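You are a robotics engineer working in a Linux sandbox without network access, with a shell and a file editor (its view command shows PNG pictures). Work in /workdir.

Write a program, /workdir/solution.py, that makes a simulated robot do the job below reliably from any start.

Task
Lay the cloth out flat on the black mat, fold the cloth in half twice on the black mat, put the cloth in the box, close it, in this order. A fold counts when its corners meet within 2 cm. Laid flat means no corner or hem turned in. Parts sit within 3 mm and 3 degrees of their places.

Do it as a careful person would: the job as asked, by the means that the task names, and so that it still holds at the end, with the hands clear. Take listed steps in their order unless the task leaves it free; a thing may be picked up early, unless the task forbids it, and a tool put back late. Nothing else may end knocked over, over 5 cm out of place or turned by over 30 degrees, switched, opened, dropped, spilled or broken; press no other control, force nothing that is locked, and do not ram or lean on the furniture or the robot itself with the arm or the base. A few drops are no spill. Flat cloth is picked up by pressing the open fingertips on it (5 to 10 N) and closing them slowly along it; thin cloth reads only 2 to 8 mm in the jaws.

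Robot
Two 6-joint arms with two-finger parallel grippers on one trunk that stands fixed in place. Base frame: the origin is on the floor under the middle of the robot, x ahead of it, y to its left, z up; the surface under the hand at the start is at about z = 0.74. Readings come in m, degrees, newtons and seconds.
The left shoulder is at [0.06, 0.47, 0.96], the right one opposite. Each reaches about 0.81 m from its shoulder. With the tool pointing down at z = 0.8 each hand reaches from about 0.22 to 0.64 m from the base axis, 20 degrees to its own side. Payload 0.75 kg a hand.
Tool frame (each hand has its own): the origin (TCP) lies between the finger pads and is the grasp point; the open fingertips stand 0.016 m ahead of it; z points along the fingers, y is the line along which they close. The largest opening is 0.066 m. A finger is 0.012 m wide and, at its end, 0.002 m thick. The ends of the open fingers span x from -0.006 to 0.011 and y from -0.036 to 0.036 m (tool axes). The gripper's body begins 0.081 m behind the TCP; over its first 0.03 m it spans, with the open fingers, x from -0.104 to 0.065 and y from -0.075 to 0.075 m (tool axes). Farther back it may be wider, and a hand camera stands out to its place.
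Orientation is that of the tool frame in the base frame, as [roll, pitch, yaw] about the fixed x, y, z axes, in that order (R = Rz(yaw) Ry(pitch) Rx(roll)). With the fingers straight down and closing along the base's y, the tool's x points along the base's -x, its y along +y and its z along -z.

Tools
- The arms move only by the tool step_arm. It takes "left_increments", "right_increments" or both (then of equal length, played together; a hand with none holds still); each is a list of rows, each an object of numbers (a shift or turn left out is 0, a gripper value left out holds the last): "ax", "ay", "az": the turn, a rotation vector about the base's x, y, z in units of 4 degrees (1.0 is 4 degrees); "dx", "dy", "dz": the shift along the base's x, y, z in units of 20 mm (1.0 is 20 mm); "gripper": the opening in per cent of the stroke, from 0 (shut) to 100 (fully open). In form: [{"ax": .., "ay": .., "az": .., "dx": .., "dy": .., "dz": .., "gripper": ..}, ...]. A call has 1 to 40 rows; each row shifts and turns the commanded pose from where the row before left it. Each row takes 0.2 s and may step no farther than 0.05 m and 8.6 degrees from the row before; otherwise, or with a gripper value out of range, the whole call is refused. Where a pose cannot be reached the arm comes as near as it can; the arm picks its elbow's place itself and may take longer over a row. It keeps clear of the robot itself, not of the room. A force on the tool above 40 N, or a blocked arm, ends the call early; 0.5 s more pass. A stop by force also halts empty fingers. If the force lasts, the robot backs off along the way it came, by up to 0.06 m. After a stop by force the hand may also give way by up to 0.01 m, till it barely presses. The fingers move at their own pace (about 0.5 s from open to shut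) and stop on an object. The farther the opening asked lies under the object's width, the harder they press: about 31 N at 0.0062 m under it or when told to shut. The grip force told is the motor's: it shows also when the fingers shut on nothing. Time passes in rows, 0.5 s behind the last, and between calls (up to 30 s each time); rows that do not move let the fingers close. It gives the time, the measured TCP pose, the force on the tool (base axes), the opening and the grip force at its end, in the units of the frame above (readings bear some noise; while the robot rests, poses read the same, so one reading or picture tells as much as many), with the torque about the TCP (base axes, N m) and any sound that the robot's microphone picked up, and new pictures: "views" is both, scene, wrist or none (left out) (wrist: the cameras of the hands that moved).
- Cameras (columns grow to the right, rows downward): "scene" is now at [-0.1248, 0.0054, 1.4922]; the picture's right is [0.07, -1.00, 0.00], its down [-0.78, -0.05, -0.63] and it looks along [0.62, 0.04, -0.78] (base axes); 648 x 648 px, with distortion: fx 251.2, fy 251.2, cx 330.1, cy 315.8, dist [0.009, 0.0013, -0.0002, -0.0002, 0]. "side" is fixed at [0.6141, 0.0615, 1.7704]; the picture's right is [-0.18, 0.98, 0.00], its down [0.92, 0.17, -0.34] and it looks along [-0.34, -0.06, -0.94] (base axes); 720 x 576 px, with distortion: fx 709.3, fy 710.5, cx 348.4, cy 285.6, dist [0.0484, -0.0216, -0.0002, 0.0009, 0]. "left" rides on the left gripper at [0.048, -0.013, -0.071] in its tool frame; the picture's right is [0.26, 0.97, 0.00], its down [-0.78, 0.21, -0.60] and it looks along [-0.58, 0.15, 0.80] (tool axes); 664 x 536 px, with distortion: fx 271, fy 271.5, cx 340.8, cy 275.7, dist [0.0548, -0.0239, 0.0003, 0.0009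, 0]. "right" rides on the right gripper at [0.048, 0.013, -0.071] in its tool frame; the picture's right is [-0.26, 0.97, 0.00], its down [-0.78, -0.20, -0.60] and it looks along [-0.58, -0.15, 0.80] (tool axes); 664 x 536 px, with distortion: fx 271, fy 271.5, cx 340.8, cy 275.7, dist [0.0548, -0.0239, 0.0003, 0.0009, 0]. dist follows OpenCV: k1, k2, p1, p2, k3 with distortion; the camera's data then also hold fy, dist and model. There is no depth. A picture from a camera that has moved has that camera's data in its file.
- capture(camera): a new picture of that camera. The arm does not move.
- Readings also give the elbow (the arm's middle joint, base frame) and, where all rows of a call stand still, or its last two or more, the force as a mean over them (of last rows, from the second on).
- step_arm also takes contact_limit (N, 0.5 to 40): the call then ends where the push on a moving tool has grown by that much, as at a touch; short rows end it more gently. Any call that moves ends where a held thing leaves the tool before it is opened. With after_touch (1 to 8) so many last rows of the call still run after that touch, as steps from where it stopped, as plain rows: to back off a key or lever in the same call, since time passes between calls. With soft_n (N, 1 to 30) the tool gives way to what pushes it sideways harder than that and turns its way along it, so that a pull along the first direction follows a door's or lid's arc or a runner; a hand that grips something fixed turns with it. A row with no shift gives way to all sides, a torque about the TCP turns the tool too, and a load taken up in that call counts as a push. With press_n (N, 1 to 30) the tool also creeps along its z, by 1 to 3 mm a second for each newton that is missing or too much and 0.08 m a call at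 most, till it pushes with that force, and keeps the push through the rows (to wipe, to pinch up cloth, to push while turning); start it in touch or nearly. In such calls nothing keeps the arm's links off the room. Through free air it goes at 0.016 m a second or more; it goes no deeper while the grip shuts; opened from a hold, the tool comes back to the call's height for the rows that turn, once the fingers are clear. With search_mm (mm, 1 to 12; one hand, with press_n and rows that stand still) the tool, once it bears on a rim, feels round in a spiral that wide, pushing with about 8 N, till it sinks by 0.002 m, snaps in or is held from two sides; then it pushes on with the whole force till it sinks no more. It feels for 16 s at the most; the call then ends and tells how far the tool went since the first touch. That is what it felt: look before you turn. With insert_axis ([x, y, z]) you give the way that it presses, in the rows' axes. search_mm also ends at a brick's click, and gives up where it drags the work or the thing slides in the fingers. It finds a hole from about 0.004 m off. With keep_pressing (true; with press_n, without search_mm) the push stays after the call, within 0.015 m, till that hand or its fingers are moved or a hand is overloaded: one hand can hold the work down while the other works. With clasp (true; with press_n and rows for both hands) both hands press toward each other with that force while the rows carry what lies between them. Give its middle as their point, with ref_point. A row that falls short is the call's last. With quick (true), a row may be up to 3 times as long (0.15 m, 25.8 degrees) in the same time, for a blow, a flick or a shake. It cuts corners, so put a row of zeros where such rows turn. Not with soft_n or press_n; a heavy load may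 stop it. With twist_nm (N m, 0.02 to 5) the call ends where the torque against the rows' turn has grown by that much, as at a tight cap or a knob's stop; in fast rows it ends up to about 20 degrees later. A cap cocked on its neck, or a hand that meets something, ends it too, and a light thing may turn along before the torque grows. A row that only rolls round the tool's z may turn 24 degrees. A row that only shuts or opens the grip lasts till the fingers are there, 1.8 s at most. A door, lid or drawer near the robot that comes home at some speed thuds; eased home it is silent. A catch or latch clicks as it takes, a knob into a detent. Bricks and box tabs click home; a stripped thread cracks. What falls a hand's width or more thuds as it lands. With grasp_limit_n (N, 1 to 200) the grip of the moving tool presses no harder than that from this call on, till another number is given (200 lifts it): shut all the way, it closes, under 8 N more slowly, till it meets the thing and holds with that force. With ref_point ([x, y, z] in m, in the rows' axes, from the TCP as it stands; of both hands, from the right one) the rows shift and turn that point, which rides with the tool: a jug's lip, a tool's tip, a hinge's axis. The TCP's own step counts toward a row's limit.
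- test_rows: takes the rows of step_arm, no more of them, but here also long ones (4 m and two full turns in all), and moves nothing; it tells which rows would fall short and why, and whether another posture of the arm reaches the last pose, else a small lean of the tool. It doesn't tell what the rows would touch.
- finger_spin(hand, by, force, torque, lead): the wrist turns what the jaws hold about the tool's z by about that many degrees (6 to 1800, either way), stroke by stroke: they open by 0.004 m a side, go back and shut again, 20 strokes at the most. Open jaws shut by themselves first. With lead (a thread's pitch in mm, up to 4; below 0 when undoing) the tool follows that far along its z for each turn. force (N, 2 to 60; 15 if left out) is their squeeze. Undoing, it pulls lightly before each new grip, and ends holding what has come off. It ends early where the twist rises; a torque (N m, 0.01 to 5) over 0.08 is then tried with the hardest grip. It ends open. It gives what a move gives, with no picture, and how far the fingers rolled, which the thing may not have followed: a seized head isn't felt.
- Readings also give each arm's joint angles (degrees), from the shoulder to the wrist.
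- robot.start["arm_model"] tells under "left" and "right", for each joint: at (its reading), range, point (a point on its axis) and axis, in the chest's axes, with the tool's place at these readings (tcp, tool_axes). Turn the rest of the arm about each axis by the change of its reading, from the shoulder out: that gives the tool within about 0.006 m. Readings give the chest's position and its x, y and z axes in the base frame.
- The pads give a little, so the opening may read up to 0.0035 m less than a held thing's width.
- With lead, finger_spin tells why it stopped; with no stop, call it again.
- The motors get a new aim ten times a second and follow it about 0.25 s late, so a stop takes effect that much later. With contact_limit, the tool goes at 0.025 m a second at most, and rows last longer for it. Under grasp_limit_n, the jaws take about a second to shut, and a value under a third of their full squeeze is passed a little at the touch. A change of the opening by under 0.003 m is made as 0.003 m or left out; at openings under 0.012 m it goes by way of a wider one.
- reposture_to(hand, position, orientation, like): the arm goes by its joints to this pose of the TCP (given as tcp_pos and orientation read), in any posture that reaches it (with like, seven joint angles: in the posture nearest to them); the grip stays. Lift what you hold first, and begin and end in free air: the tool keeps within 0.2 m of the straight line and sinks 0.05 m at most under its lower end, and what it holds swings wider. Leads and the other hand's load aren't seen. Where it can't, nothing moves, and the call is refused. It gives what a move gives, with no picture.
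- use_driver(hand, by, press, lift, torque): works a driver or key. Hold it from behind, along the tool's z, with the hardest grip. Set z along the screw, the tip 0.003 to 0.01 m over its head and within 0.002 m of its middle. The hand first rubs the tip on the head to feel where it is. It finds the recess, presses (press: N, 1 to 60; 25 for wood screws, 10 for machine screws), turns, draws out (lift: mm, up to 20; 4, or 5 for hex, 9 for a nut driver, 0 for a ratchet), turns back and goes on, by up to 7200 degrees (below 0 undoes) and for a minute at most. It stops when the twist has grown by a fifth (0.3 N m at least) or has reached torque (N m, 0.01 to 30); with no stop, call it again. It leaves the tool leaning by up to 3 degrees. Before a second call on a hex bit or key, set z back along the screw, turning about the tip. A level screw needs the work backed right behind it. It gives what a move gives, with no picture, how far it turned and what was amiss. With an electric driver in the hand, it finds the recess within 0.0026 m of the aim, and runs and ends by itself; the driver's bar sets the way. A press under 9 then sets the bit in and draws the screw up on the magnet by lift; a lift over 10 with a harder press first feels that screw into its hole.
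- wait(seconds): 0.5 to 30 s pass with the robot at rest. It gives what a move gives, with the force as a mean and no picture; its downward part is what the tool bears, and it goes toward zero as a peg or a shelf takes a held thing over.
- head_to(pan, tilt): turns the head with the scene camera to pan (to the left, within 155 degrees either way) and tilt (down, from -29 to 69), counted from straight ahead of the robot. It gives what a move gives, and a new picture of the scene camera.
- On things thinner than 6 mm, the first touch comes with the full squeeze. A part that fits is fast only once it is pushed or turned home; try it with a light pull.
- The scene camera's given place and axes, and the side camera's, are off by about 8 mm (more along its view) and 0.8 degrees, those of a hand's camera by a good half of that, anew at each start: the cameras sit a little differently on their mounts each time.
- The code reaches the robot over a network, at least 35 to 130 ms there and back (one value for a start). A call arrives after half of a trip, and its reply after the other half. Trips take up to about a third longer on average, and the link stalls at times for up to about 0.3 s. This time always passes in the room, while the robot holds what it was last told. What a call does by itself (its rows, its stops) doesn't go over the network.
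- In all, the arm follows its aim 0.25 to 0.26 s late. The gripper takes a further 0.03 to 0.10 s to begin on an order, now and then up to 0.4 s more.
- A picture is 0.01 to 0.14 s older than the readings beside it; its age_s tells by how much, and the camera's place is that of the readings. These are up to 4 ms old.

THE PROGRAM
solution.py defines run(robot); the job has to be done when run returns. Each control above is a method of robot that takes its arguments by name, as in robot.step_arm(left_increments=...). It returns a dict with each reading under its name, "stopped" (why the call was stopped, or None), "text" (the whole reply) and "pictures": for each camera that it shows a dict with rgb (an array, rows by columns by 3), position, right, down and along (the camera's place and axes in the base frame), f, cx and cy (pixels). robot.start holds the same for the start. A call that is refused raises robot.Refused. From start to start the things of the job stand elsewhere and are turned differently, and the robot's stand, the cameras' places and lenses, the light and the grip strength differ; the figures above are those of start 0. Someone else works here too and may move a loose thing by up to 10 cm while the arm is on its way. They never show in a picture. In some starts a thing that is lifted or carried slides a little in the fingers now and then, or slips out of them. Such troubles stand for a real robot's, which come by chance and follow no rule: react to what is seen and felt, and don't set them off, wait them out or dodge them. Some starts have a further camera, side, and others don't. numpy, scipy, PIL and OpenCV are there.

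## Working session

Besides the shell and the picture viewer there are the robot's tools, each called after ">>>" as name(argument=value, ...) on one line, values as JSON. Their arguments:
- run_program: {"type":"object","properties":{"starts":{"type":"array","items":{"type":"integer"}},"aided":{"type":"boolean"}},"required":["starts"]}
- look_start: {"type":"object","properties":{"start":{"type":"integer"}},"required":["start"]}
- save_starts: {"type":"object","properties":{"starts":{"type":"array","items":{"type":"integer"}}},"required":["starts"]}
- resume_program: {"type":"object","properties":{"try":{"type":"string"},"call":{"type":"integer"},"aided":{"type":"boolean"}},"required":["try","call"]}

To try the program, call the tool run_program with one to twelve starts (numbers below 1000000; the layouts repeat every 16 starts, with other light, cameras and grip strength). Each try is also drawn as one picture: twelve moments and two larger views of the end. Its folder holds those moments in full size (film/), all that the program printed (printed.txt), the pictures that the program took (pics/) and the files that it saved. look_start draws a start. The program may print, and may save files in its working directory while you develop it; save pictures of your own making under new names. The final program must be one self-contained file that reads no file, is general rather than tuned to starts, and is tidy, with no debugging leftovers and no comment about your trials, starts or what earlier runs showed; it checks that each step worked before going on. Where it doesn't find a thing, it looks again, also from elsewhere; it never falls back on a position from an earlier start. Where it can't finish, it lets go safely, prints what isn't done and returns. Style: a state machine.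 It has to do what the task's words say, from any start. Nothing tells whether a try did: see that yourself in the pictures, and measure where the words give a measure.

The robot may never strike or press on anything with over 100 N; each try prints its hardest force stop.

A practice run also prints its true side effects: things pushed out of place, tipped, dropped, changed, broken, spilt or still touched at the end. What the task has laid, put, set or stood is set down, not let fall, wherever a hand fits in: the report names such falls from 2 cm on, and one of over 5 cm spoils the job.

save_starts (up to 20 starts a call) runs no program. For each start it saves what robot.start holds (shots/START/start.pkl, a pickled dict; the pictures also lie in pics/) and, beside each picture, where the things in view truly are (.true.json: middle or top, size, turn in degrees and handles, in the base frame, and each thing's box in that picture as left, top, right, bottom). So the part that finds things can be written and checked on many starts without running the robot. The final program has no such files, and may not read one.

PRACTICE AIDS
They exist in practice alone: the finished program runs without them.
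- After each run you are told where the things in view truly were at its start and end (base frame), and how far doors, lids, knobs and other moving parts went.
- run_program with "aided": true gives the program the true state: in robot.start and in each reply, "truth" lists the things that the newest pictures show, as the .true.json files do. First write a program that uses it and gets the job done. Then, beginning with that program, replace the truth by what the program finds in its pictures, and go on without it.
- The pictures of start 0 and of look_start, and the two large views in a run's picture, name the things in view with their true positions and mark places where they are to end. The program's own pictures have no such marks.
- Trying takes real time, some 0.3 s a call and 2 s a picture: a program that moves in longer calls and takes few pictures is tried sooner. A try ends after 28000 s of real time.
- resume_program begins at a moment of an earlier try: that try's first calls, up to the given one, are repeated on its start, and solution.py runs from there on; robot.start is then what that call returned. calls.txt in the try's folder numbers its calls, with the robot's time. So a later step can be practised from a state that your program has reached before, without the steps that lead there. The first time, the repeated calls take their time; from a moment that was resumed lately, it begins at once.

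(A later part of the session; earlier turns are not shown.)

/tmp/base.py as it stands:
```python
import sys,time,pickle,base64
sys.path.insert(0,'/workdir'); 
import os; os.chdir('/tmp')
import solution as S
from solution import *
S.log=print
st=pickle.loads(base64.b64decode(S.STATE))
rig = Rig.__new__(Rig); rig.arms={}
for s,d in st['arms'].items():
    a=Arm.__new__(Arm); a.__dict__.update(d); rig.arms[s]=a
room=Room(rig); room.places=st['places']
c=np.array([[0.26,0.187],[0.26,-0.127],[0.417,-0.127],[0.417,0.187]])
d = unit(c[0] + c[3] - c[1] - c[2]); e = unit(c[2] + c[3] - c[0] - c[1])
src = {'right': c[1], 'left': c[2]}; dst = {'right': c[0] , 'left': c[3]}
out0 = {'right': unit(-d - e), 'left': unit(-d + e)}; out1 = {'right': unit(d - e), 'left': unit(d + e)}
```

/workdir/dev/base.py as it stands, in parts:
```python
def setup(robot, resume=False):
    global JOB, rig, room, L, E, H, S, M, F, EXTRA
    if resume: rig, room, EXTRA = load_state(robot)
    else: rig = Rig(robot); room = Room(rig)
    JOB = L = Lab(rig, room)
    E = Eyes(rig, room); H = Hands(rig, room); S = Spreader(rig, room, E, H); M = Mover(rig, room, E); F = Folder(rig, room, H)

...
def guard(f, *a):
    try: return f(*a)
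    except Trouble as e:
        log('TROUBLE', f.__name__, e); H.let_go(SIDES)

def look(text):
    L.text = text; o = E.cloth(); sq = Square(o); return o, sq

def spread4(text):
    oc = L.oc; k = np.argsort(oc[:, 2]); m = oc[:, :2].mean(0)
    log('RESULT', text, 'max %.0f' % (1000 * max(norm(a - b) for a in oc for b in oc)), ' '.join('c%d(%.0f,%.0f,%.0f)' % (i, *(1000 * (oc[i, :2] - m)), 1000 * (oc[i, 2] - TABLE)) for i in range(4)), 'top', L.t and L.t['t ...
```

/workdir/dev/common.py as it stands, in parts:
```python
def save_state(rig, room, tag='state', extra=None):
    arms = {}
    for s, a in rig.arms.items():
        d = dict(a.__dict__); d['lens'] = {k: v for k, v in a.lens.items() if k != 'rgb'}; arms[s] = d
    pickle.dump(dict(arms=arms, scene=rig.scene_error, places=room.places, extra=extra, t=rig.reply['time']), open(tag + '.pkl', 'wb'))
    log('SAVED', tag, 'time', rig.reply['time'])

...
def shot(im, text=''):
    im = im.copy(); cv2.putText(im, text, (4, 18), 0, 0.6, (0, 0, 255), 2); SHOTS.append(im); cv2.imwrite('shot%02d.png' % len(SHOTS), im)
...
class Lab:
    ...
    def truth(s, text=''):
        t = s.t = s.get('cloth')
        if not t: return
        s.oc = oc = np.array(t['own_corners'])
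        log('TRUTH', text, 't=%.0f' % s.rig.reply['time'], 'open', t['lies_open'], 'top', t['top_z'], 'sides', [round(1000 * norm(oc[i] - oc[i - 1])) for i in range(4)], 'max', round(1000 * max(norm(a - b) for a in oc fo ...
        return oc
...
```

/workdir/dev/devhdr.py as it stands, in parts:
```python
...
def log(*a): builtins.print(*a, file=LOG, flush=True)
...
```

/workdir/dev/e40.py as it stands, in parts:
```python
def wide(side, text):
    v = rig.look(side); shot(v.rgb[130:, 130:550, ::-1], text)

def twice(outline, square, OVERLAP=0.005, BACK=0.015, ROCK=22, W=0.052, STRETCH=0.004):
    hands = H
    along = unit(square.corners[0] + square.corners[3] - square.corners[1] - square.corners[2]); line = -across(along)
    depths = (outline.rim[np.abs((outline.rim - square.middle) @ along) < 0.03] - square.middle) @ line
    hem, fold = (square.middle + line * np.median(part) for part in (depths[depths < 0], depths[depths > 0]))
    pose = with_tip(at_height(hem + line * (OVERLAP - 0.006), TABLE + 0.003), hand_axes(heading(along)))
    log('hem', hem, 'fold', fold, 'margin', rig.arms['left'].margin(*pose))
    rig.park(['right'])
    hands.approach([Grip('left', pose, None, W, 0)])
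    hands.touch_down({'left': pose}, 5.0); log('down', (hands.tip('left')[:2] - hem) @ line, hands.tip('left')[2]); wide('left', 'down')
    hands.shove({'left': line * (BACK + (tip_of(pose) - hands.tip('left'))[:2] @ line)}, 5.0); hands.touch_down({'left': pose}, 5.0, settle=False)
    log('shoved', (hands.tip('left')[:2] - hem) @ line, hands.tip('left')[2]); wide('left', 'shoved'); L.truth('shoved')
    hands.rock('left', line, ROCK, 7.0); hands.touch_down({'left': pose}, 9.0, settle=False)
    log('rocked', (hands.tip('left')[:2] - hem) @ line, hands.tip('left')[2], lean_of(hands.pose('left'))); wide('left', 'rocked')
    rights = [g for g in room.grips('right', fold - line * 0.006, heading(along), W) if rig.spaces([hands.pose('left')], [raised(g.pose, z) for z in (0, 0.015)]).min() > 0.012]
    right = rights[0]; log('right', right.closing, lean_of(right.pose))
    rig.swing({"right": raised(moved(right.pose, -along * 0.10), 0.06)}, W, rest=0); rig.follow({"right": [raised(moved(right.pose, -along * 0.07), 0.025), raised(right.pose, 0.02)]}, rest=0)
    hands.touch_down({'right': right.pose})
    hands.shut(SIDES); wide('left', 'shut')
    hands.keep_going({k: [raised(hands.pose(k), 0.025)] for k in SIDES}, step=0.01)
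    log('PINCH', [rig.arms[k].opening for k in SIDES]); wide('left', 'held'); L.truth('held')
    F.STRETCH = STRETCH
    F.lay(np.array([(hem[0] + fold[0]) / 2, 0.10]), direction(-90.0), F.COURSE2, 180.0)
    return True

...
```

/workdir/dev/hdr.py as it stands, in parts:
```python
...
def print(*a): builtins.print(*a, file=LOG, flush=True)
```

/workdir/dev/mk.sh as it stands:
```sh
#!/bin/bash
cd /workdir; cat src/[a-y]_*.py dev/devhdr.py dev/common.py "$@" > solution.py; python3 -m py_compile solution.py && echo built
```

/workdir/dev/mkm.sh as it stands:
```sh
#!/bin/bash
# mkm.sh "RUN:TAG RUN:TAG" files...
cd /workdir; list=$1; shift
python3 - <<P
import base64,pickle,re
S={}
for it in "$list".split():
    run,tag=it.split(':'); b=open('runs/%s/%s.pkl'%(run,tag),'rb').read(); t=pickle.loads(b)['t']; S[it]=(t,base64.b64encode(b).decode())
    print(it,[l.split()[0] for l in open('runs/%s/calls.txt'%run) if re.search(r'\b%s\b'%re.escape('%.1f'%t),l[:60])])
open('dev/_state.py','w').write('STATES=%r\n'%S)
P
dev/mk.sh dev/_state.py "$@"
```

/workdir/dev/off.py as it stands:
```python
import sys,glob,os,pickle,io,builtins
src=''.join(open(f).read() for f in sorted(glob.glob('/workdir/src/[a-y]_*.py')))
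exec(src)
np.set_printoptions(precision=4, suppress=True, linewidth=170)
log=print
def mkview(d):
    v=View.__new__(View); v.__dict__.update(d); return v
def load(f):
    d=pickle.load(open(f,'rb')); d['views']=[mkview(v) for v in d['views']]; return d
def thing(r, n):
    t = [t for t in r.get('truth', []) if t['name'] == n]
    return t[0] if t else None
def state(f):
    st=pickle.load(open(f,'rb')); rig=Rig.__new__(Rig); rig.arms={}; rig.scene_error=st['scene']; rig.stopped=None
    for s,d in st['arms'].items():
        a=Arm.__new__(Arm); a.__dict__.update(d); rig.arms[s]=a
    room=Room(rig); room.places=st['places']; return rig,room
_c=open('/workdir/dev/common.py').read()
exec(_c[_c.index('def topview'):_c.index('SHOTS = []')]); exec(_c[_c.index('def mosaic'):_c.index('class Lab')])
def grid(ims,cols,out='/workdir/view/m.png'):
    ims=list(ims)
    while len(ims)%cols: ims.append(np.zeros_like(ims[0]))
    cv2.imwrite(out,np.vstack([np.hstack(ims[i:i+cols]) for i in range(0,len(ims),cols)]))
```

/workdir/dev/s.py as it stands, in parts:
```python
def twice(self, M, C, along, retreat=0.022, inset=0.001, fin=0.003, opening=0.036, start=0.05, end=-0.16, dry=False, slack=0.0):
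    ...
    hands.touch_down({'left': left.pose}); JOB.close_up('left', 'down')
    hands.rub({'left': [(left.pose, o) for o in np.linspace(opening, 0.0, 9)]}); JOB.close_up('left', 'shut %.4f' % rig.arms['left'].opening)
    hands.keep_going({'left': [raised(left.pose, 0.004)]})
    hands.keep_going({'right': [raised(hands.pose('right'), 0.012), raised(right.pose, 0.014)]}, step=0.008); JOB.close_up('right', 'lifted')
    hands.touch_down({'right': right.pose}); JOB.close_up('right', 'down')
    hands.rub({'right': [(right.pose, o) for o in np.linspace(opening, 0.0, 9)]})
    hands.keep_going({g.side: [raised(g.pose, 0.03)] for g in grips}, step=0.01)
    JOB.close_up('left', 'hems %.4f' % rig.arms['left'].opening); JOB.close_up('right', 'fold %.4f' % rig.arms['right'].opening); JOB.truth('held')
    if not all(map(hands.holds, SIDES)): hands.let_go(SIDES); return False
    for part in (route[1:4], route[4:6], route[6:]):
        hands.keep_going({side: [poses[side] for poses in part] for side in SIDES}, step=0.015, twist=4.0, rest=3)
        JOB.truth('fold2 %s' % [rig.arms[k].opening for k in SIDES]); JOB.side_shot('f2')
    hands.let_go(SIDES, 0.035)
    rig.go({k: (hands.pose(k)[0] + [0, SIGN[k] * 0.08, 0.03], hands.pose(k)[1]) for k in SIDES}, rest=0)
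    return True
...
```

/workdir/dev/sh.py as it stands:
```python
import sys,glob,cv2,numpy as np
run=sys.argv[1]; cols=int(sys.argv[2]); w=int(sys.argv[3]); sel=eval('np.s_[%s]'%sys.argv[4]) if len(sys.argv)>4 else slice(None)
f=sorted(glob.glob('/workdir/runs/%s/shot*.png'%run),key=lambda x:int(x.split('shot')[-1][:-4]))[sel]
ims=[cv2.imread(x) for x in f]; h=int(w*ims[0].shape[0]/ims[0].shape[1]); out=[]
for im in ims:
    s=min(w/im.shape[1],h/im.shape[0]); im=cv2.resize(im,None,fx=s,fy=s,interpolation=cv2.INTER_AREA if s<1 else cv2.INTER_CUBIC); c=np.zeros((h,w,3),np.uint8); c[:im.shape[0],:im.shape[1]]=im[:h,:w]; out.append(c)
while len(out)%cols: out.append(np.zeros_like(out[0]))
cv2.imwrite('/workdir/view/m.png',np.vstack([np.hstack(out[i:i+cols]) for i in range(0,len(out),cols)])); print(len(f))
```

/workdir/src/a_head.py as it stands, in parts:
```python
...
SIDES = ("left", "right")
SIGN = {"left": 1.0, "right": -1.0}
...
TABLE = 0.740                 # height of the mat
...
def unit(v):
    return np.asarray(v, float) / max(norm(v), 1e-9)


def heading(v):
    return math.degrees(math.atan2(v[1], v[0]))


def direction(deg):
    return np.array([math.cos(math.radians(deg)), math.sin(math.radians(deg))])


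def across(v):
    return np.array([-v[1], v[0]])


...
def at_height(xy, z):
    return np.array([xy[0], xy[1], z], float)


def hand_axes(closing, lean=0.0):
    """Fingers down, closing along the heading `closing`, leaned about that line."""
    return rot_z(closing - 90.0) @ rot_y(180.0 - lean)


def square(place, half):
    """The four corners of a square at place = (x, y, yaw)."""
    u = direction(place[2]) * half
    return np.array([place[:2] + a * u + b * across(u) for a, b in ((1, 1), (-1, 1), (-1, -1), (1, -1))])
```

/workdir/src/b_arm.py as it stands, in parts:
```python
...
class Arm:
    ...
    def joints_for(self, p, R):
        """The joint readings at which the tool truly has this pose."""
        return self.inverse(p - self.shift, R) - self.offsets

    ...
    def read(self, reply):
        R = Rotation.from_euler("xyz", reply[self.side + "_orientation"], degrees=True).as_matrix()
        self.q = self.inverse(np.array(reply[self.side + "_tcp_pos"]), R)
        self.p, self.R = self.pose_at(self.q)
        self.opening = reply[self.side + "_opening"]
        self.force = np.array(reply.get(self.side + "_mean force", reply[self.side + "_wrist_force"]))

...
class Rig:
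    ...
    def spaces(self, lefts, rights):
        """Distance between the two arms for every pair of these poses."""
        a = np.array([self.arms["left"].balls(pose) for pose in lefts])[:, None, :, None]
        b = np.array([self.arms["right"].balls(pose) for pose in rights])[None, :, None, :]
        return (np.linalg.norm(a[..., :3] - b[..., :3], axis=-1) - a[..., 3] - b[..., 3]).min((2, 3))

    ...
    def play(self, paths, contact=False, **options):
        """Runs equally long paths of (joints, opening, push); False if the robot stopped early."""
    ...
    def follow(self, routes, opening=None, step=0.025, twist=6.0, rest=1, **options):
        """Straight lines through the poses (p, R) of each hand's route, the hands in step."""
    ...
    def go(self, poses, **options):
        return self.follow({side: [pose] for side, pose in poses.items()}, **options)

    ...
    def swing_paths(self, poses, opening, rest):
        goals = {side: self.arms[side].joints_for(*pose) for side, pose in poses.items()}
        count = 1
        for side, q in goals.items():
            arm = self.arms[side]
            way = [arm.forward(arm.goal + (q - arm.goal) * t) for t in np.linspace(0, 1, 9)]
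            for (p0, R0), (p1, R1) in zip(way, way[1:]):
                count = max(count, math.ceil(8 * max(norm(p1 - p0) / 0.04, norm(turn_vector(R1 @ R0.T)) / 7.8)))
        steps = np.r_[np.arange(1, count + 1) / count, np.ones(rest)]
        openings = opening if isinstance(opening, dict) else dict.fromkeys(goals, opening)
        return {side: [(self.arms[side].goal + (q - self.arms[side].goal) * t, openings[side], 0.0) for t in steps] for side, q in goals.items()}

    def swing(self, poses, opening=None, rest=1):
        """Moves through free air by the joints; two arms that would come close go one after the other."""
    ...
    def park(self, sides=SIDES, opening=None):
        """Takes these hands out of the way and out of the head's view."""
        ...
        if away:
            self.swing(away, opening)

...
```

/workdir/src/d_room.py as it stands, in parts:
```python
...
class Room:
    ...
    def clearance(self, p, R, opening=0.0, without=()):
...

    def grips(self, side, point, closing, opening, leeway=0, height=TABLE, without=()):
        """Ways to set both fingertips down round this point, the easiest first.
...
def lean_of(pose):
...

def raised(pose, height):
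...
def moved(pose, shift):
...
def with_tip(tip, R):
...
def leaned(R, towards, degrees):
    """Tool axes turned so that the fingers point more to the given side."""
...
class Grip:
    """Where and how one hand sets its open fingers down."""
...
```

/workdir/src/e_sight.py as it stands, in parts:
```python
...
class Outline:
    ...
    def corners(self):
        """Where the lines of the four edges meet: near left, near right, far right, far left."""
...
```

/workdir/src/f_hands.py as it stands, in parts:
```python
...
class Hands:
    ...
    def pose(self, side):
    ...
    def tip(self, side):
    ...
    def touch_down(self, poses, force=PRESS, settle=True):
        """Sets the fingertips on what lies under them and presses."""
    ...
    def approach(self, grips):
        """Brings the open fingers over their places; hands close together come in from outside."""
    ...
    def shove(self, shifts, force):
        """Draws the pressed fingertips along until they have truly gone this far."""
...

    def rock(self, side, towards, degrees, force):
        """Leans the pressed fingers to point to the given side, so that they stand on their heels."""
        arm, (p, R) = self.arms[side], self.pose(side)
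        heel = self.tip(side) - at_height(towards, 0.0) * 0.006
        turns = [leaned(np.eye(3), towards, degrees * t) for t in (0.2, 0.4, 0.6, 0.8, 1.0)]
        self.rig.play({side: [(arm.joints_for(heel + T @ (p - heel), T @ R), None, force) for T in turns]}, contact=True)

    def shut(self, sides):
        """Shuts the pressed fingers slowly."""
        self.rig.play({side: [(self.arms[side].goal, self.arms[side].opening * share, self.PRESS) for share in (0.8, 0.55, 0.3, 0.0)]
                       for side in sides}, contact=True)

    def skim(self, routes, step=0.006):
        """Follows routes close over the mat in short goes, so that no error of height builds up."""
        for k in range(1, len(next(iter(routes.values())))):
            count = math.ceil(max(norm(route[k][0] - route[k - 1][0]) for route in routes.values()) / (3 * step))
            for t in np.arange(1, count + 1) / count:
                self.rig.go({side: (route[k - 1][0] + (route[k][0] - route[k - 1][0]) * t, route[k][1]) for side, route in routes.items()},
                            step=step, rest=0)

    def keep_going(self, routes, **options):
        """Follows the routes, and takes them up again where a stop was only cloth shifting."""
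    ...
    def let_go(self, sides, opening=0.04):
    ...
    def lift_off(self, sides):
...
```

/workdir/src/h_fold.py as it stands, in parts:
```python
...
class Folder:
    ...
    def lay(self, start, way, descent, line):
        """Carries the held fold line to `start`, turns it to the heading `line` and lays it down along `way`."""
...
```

View /workdir/view/m.png

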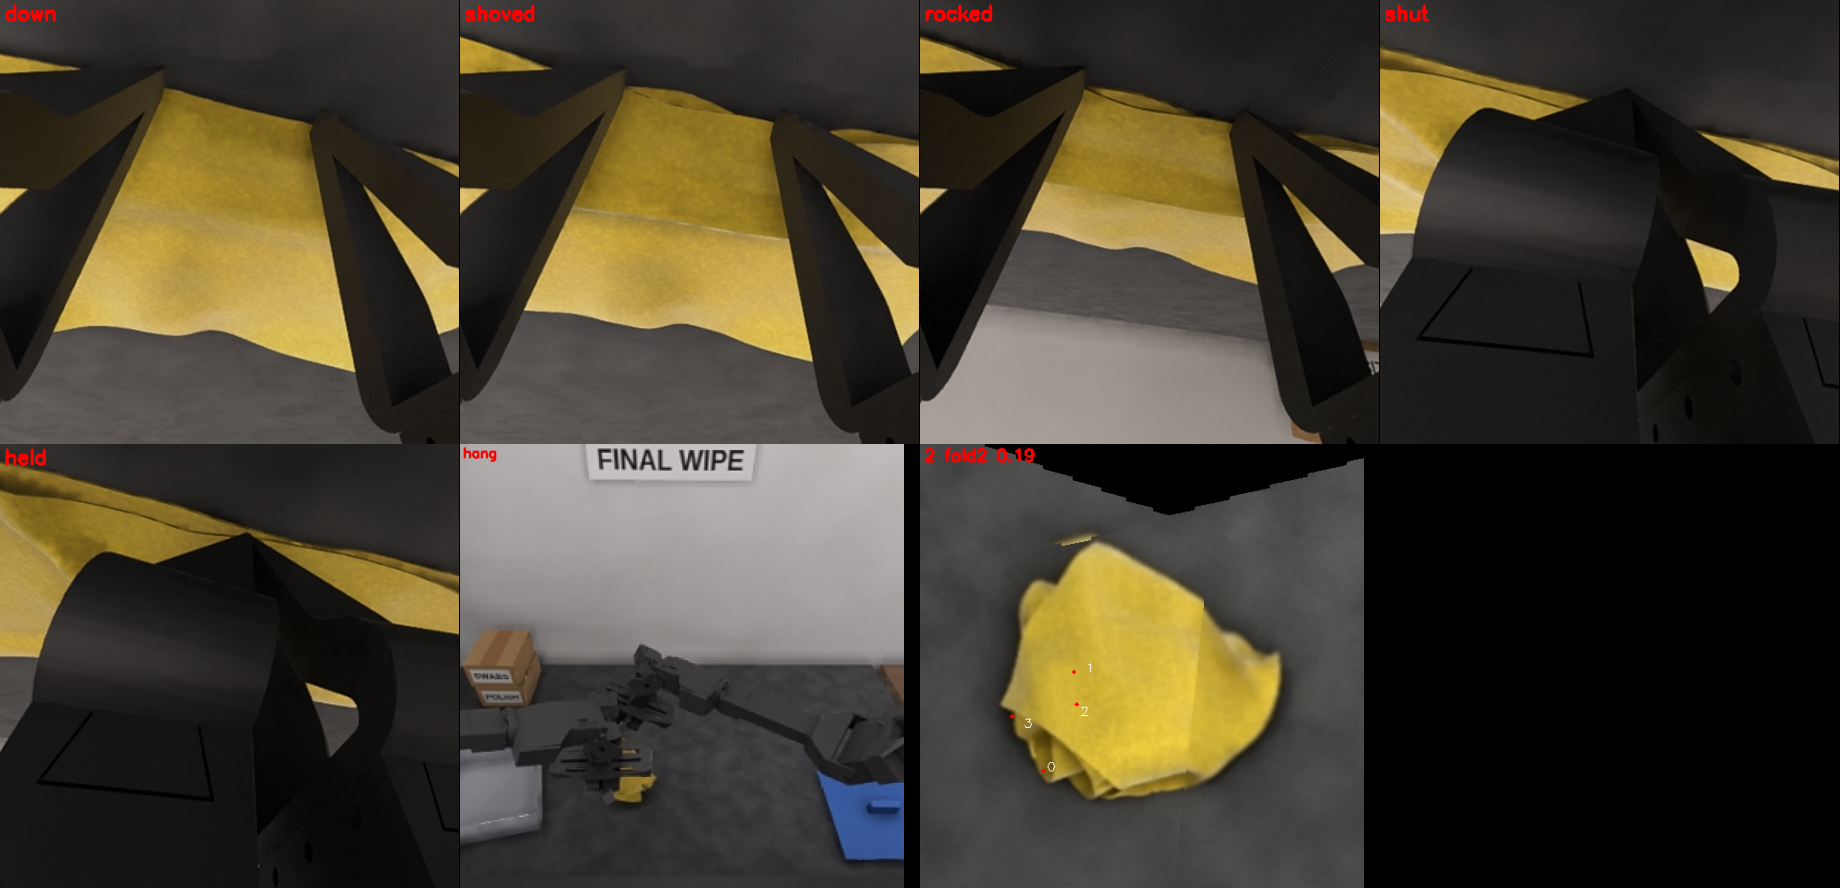

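```bash
cd /workdir; cat > dev/e41.py <<'E'
def run(robot):
    setup(robot, True); rig.park(); L.truth('start')
    def pairs():
        oc = L.truth(''); i = np.argsort(oc[:, 1]); return {'right': i[:2], 'left': i[2:]}, oc
    P, oc = pairs(); top = {k: sorted(P[k], key=lambda i: -oc[i, 2]) for k in SIDES}
    first = True
    for force, inset, lean, speed in [(9, 0.025, 0, 0.006), (25, 0.025, 0, 0.006), (25, 0.025, 25, 0.006), (9, 0.025, 0, 0.0012), (9, -0.001, 0, 0.006), (25, -0.001, 0, 0.006), (3, 0.025, 0, 0.006), (9, 0.025, 25, 0.006)]:
        for way in (-1, 1):
            c = {k: oc[top[k][0], :2] for k in SIDES}
            poses = {k: with_tip(at_height(c[k] + [inset, -SIGN[k] * 0.03], TABLE + 0.003 + 0.006 * math.sin(math.radians(lean))), hand_axes(90, lean)) for k in SIDES}
            if first: H.approach([Grip(k, poses[k], None, 0.0, 0) for k in SIDES]); first = False
            rig.go({k: raised(poses[k], 0.014) for k in SIDES})
            rig.go({k: raised(poses[k], 0.002) for k in SIDES}, step=0.005, contact=True); H.touch_down(poses, force, settle=False)
            t0 = {k: H.tip(k) for k in SIDES}; p0 = {k: H.pose(k) for k in SIDES}; a = L.truth('')
            far = 0.016 + 0.0007 * force; n = math.ceil(far / speed)
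            rig.play({k: [(rig.arms[k].joints_for(*moved(p0[k], [0, way * SIGN[k] * far * t])), None, force) for t in np.arange(1, n + 1) / n] for k in SIDES}, contact=True)
            oc = L.truth('')
            log('DRAG', force, inset, lean, speed, way, *['| %s z%.1f f%.0f tip %.0f top %.0f bottom %.0f' % (k, 1000 * (t0[k][2] - TABLE), rig.arms[k].force[2], 1000 * (H.tip(k) - t0[k])[1] * way * SIGN[k], *[1000 * (oc - a)[i, 1] * way * SIGN[k] for i in top[k]]) for k in SIDES])
            H.touch_down(poses, 1.0, settle=False)
            rig.go({k: raised(H.pose(k), 0.02) for k in SIDES}); oc = L.truth('')
    H.lift_off(SIDES); look('after')
E
dev/mkm.sh "059_start13:f1 059_start24:f1 059_start0:f1" dev/base.py dev/e41.py
```

```text
059_start13:f1 ['262', '263']
059_start24:f1 ['217']
059_start0:f1 ['360']
built
```

>>> resume_program(try="059_start13", call=263, aided=true)

```text
start 13: the program ran to its end; ended at 546 s after 180 calls; force stops 4, the hardest at 41 N; side effects: none; picture: runs/067_start13/film.png
truly, at the start (base frame, m): cloth middle [0.499, -0.037, 0.764], its own corners [[0.409, 0.034, 0.741], [0.478, -0.05, 0.741], [0.505, -0.149, 0.741], [0.538, 0.042, 0.741]], 21% lying open; black mat top [0.533, -0.02, 0.74], turned -90.0 degrees; box top [0.517, 0.269, 0.744], turned -167.0 degrees; cloth box middle [0.517, 0.269, 0.77], turned -167.0 degrees; box lid middle [0.633, -0.274, 0.759], turned 101.0 degrees
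truly, at the end (base frame, m): cloth middle [0.352, -0.029, 0.743], its own corners [[0.292, 0.13, 0.741], [0.296, -0.185, 0.741], [0.272, -0.196, 0.741], [0.267, 0.123, 0.741]], 53% lying open; black mat top [0.533, -0.02, 0.74], turned -90.0 degrees; box top [0.401, 0.377, 0.744], turned -167.0 degrees; cloth box middle [0.401, 0.377, 0.77], turned -167.0 degrees; box lid middle [0.353, -0.469, 0.759], turned 89.0 degrees
```

```bash
cd /workdir; dev/res 067 | grep -v TRUTH
```

```text
== runs/067_start13
DRAG 9 0.025 0 0.006 -1 | left z4.5 f16 tip 18 top 18 bottom -0 | right z3.2 f16 tip 16 top 17 bottom 0
DRAG 9 0.025 0 0.006 1 | left z4.7 f2 tip 20 top 16 bottom 0 | right z3.0 f2 tip 20 top 16 bottom -0
   STOP t=413 stopped in row 6 (right hand): the force on the tool passed its limit at 40 N (the readings are from after the stop); the commanded pose is now the me
DRAG 25 0.025 0 0.006 -1 | left z4.9 f4 tip 15 top 15 bottom -0 | right z3.0 f5 tip 13 top 12 bottom 0
DRAG 25 0.025 0 0.006 1 | left z4.7 f15 tip 25 top 10 bottom 0 | right z3.0 f14 tip 23 top 9 bottom -0
   STOP t=431 stopped in row 4 (left hand): the force on the tool passed its limit at 40 N (the readings are from after the stop); the commanded pose is now the mea
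DRAG 25 0.025 25 0.006 -1 | left z7.3 f6 tip 3 top 4 bottom -0 | right z5.8 f7 tip 1 top 2 bottom 0
DRAG 25 0.025 25 0.006 1 | left z7.5 f14 tip 22 top 6 bottom 0 | right z6.3 f12 tip 26 top 4 bottom -0
DRAG 9 0.025 0 0.0012 -1 | left z4.5 f17 tip 14 top 12 bottom 1 | right z2.8 f17 tip 16 top 15 bottom 0
DRAG 9 0.025 0 0.0012 1 | left z4.3 f2 tip 21 top 6 bottom 0 | right z2.9 f-0 tip 21 top 4 bottom -0
   STOP t=472 stopped in row 4 (left hand): the force on the tool passed its limit at 40 N (the readings are from after the stop); the commanded pose is now the mea
DRAG 9 -0.001 0 0.006 -1 | left z2.0 f3 tip 7 top -0 bottom -0 | right z2.4 f4 tip 9 top 8 bottom 0
DRAG 9 -0.001 0 0.006 1 | left z2.0 f2 tip 18 top 0 bottom 0 | right z0.9 f4 tip 17 top -0 bottom -0
   STOP t=489 stopped in row 3 (left hand): the force on the tool passed its limit at 41 N (the readings are from after the stop); the commanded pose is now the mea
DRAG 25 -0.001 0 0.006 -1 | left z2.4 f7 tip 0 top -0 bottom -0 | right z0.7 f8 tip 0 top 0 bottom 0
DRAG 25 -0.001 0 0.006 1 | left z2.4 f12 tip 26 top 0 bottom 0 | right z1.0 f16 tip 24 top -0 bottom -0
DRAG 3 0.025 0 0.006 -1 | left z4.2 f9 tip 16 top 14 bottom -0 | right z3.1 f9 tip 15 top 13 bottom 0
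DRAG 3 0.025 0 0.006 1 | left z10.8 f0 tip 19 top 4 bottom 0 | right z2.7 f-3 tip 18 top 14 bottom -0
DRAG 9 0.025 25 0.006 -1 | left z6.5 f21 tip 11 top 12 bottom -0 | right z5.6 f26 tip 9 top 8 bottom 0
DRAG 9 0.025 25 0.006 1 | left z6.2 f2 tip 19 top 13 bottom 0 | right z5.6 f-1 tip 23 top 7 bottom -0
SQUARE [321. 157. 308. 166.] skew 7 share 0.527 ragged 4 blunt [11.  4.  4.  4.]
```

```bash
cd /workdir; python3 - <<'E'
p='src/f_hands.py'; s=open(p).read()
a=s.index("    def rock("); b=s.index("    def skim(")
s=s[:a]+'''    def rock(self, side, towards, degrees, force):
        """Leans the pressed fingers about their tips, to point more to the given side."""
        arm, tip, R = self.arms[side], self.tip(side), self.arms[side].R.copy()
        poses = [with_tip(tip, leaned(R, towards, degrees * t)) for t in (0.2, 0.4, 0.6, 0.8, 1.0)]
        self.rig.play({side: [(arm.joints_for(*pose), None, force) for pose in poses]}, contact=True)
        self.touch_down({side: poses[-1]}, force, settle=False)

    def shut(self, sides, shares=(0.8, 0.55, 0.3, 0.0)):
        """Shuts the pressed fingers slowly."""
        self.rig.play({side: [(self.arms[side].goal, self.arms[side].opening * share, self.PRESS) for share in shares]
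                       for side in sides}, contact=True)

'''+s[b:]
open(p,'w').write(s)
p='dev/e40.py'; s=open(p).read()
s=s.replace("OVERLAP=0.005, BACK=0.015, ROCK=22","OVERLAP=0.007, BACK=0.011, ROCK=30").replace("hand_axes(heading(along)))\n","hand_axes(heading(along), -8.0))\n",1)
s=s.replace("hands.rock('left', line, ROCK, 7.0); hands.touch_down({'left': pose}, 9.0, settle=False)","hands.rock('left', line, ROCK, 8.0)")
s=s.replace("    hands.shut(SIDES); wide('left', 'shut')\n","    hands.shut(SIDES, (0.8, 0.6, 0.4)); wide('left', 'half')\n    hands.rock('left', line, -8.0, 8.0)\n    hands.shut(SIDES, (0.55, 0.0)); wide('left', 'shut')\n")
s=s.replace("    F.STRETCH = STRETCH\n","    if not all(map(hands.holds, SIDES)): hands.let_go(SIDES); return False\n    F.STRETCH = STRETCH\n")
s=s.replace("v.rgb[130:, 130:550, ::-1]","v.rgb[100:400, 190:490, ::-1][::-1, ::-1].repeat(2, 0).repeat(2, 1)")
open(p,'w').write(s)
E
dev/mkm.sh "059_start13:f1 059_start24:f1 059_start0:f1" dev/base.py dev/e40.py
```

```text
059_start13:f1 ['262', '263']
059_start24:f1 ['217']
059_start0:f1 ['360']
built
```

>>> resume_program(try="059_start13", call=263, aided=true)

```text
start 13: the program ran to its end; ended at 433 s after 44 calls; force stops 0; side effects: none; picture: runs/068_start13/film.png
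truly, at the start (base frame, m): cloth middle [0.499, -0.037, 0.764], its own corners [[0.409, 0.034, 0.741], [0.478, -0.05, 0.741], [0.505, -0.149, 0.741], [0.538, 0.042, 0.741]], 21% lying open; black mat top [0.533, -0.02, 0.74], turned -90.0 degrees; box top [0.517, 0.269, 0.744], turned -167.0 degrees; cloth box middle [0.517, 0.269, 0.77], turned -167.0 degrees; box lid middle [0.633, -0.274, 0.759], turned 101.0 degrees
truly, at the end (base frame, m): cloth middle [0.369, -0.025, 0.745], its own corners [[0.295, 0.128, 0.741], [0.303, -0.181, 0.741], [0.304, -0.172, 0.744], [0.299, 0.118, 0.743]], 48% lying open; black mat top [0.533, -0.02, 0.74], turned -90.0 degrees; box top [0.401, 0.377, 0.744], turned -167.0 degrees; cloth box middle [0.401, 0.377, 0.77], turned -167.0 degrees; box lid middle [0.353, -0.469, 0.759], turned 89.0 degrees
```

```bash
cd /workdir; dev/res 068; python3 dev/sh.py 068_start13 4 400 1:9
```

```text
== runs/068_start13
SQUARE [312. 161. 304. 159.] skew 4 share 0.506 ragged 6 blunt [ 7. 12.  4.  4.]
hem [ 0.288  -0.0228] fold [ 0.4459 -0.0213] margin 5.849270258930403
down 0.00011137389230483411 0.7450901781063121
shoved 0.01205788383569665 0.7455379977128755
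TRUTH shoved t=404 open 0.5 top 0.755 sides [10, 314, 5, 308] max 315 [[0.292, 0.131, 0.741], [0.296, -0.183, 0.741], [0.291, -0.184, 0.742], [0.285, 0.124, 0.743]]
rocked 0.007118073204963617 0.7442810450756511 20.09901680219122
right 90.5421465936482 6.000000000000026
   STOP t=418 stopped in row 3 (left hand): the held thing left the tool; the commanded pose is now the measured one
   STOP t=428 stopped in row 4 (left hand): the held thing left the tool; the commanded pose is now the measured one
PINCH [0.0, 0.0019]
TRUTH held t=429 open 0.47 top 0.774 sides [11, 309, 10, 290] max 309 [[0.295, 0.128, 0.741], [0.303, -0.181, 0.741], [0.304, -0.172, 0.744], [0.299, 0.118, 0.743]]
6
```

View /workdir/view/m.png

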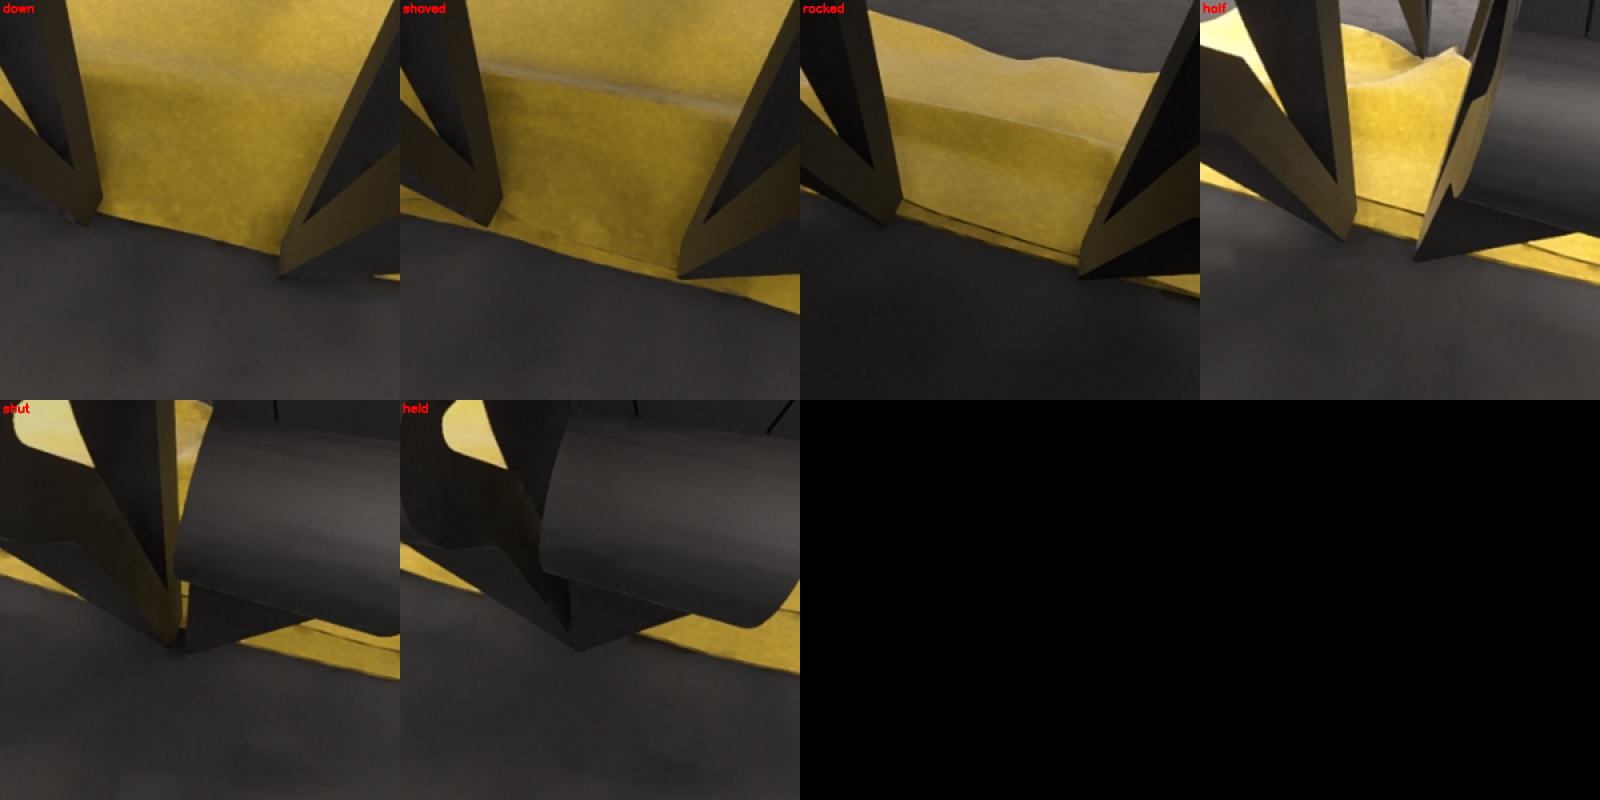

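```bash
cd /workdir; cat > dev/e42.py <<'E'
def wide(side, text):
    v = rig.look(side); shot(v.rgb[100:400, 190:490, ::-1][::-1, ::-1].repeat(2, 0).repeat(2, 1), text)

def twice(outline, square, BACK=0.020, LEAN=16, W=0.052, STRETCH=0.004):
    hands = H
    along = unit(square.corners[0] + square.corners[3] - square.corners[1] - square.corners[2]); line = -across(along)
    depths = (outline.rim[np.abs((outline.rim - square.middle) @ along) < 0.03] - square.middle) @ line
    hem, fold = (square.middle + line * np.median(part) for part in (depths[depths < 0], depths[depths > 0]))
    def at(inset): return with_tip(at_height(hem + line * inset, TABLE + 0.004), hand_axes(heading(along), LEAN))
    def rep(text): log(text, ((hands.tip('left')[:2] - hem) @ np.c_[line, along] * 1000).round(1), round(1000 * (hands.tip('left')[2] - TABLE), 1), rig.arms['left'].opening); wide('left', text)
    rig.park(['right'])
    hands.approach([Grip('left', at(0.016), None, W, 0)])
    hands.touch_down({'left': at(0.016)}, 5.0); rep('down')
    hands.shove({'left': line * BACK}, 5.0); hands.touch_down({'left': at(0)}, 5.0, settle=False); rep('shoved'); L.truth('shoved')
    rig.go({'left': raised(hands.pose('left'), 0.014)})
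    hands.touch_down({'left': at(0.010)}); rep('on lower')
    rights = [g for g in room.grips('right', fold - line * 0.006, heading(along), W) if rig.spaces([at(0.032), raised(at(0.032), 0.015)], [raised(g.pose, z) for z in (0, 0.015)]).min() > 0.0]
    right = rights[0]; log('right', right.closing, lean_of(right.pose), rig.spaces([at(0.032), raised(at(0.032), 0.015)], [raised(right.pose, z) for z in (0, 0.015)]))
    rig.swing({"right": raised(moved(right.pose, -along * 0.10), 0.06)}, W, rest=0); rig.follow({"right": [raised(moved(right.pose, -along * 0.07), 0.025), raised(right.pose, 0.02)]}, rest=0)
    hands.touch_down({'right': right.pose})
    hands.shut(SIDES); rep('ridge'); L.truth('ridge'); log('openings', [rig.arms[k].opening for k in SIDES])
    rig.go({'left': raised(hands.pose('left'), 0.004)}); rig.go({'left': raised(at(0.010), 0.010)}, opening=0.026, rest=2); rep('open')
    hands.touch_down({'left': at(0.030)}, 5.0); rep('on upper')
    hands.shove({'left': -line * (BACK - 0.004)}, 5.0); hands.touch_down({'left': at(0)}, 5.0, settle=False); rep('back'); L.truth('back')
    hands.shut(['left'], (0.5, 0.0)); rep('shut')
    hands.keep_going({k: [raised(hands.pose(k), 0.025)] for k in SIDES}, step=0.01)
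    log('PINCH', [rig.arms[k].opening for k in SIDES]); wide('left', 'held'); L.truth('held')
    if not all(map(hands.holds, SIDES)): hands.let_go(SIDES); return False
    F.STRETCH = STRETCH
    F.lay(np.array([(hem[0] + fold[0]) / 2, 0.10]), direction(-90.0), F.COURSE2, 180.0)
    return True

def run(robot):
    setup(robot, True)
    o, sq = look('fold1')
    if guard(twice, o, sq): o, sq = look('fold2'); spread4('fold2'); save_state(rig, room, 'f2')
E
cat > dev/t_geo.py <<'E'
exec(open('dev/off.py').read())
rig,room=state('runs/059_start13/f1.pkl')
for y in (-0.023,-0.06):
 for lean in (16,22,28):
  for inset in (0.010,0.032):
    l=with_tip(np.array([0.288+inset,y,0.744]),hand_axes(90,lean))
    print(y,lean,inset,round(room.clearance(*l),3),[(round(g.closing),round(math.degrees(math.asin(g.pose[1][0,2]))),int(1000*rig.spaces([l,raised(l,0.015)],[g.pose]).min())) for g in room.grips('right',np.array([0.44,y]),90,0.05)][:5])
E
python3 dev/t_geo.py
```

```text
-0.023 16 0.01 0.047 [(90, 6, 12), (270, 6, -35), (90, 12, -4), (270, 12, -28), (90, 18, -23)]
-0.023 16 0.032 0.06 [(90, 6, -6), (270, 6, -41), (90, 12, -25), (270, 12, -34), (90, 18, -44)]
-0.023 22 0.01 0.042 [(90, 6, 20), (270, 6, -26), (90, 12, 7), (270, 12, -21), (90, 18, -13)]
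-0.023 22 0.032 0.051 [(90, 6, 6), (270, 6, -32), (90, 12, -10), (270, 12, -30), (90, 18, -30)]
-0.023 28 0.01 0.038 [(90, 6, 31), (270, 6, -14), (90, 12, 16), (270, 12, -14), (90, 18, 0)]
-0.023 28 0.032 0.042 [(90, 6, 15), (270, 6, -27), (90, 12, 2), (270, 12, -23), (90, 18, -19)]
-0.06 16 0.01 0.047 [(90, 0, 26), (270, 0, -37), (90, -6, 32), (90, 6, 14), (270, 6, -35)]
-0.06 16 0.032 0.06 [(90, 0, 11), (270, 0, -44), (90, -6, 16), (90, 6, -6), (270, 6, -41)]
-0.06 22 0.01 0.042 [(90, 0, 36), (270, 0, -23), (90, -6, 46), (90, 6, 22), (270, 6, -26)]
-0.06 22 0.032 0.051 [(90, 0, 20), (270, 0, -38), (90, -6, 30), (90, 6, 8), (270, 6, -32)]
-0.06 28 0.01 0.038 [(90, 0, 48), (270, 0, -8), (90, -6, 58), (90, 6, 33), (270, 6, -14)]
-0.06 28 0.032 0.042 [(90, 0, 31), (270, 0, -26), (90, -6, 43), (90, 6, 17), (270, 6, -27)]
```

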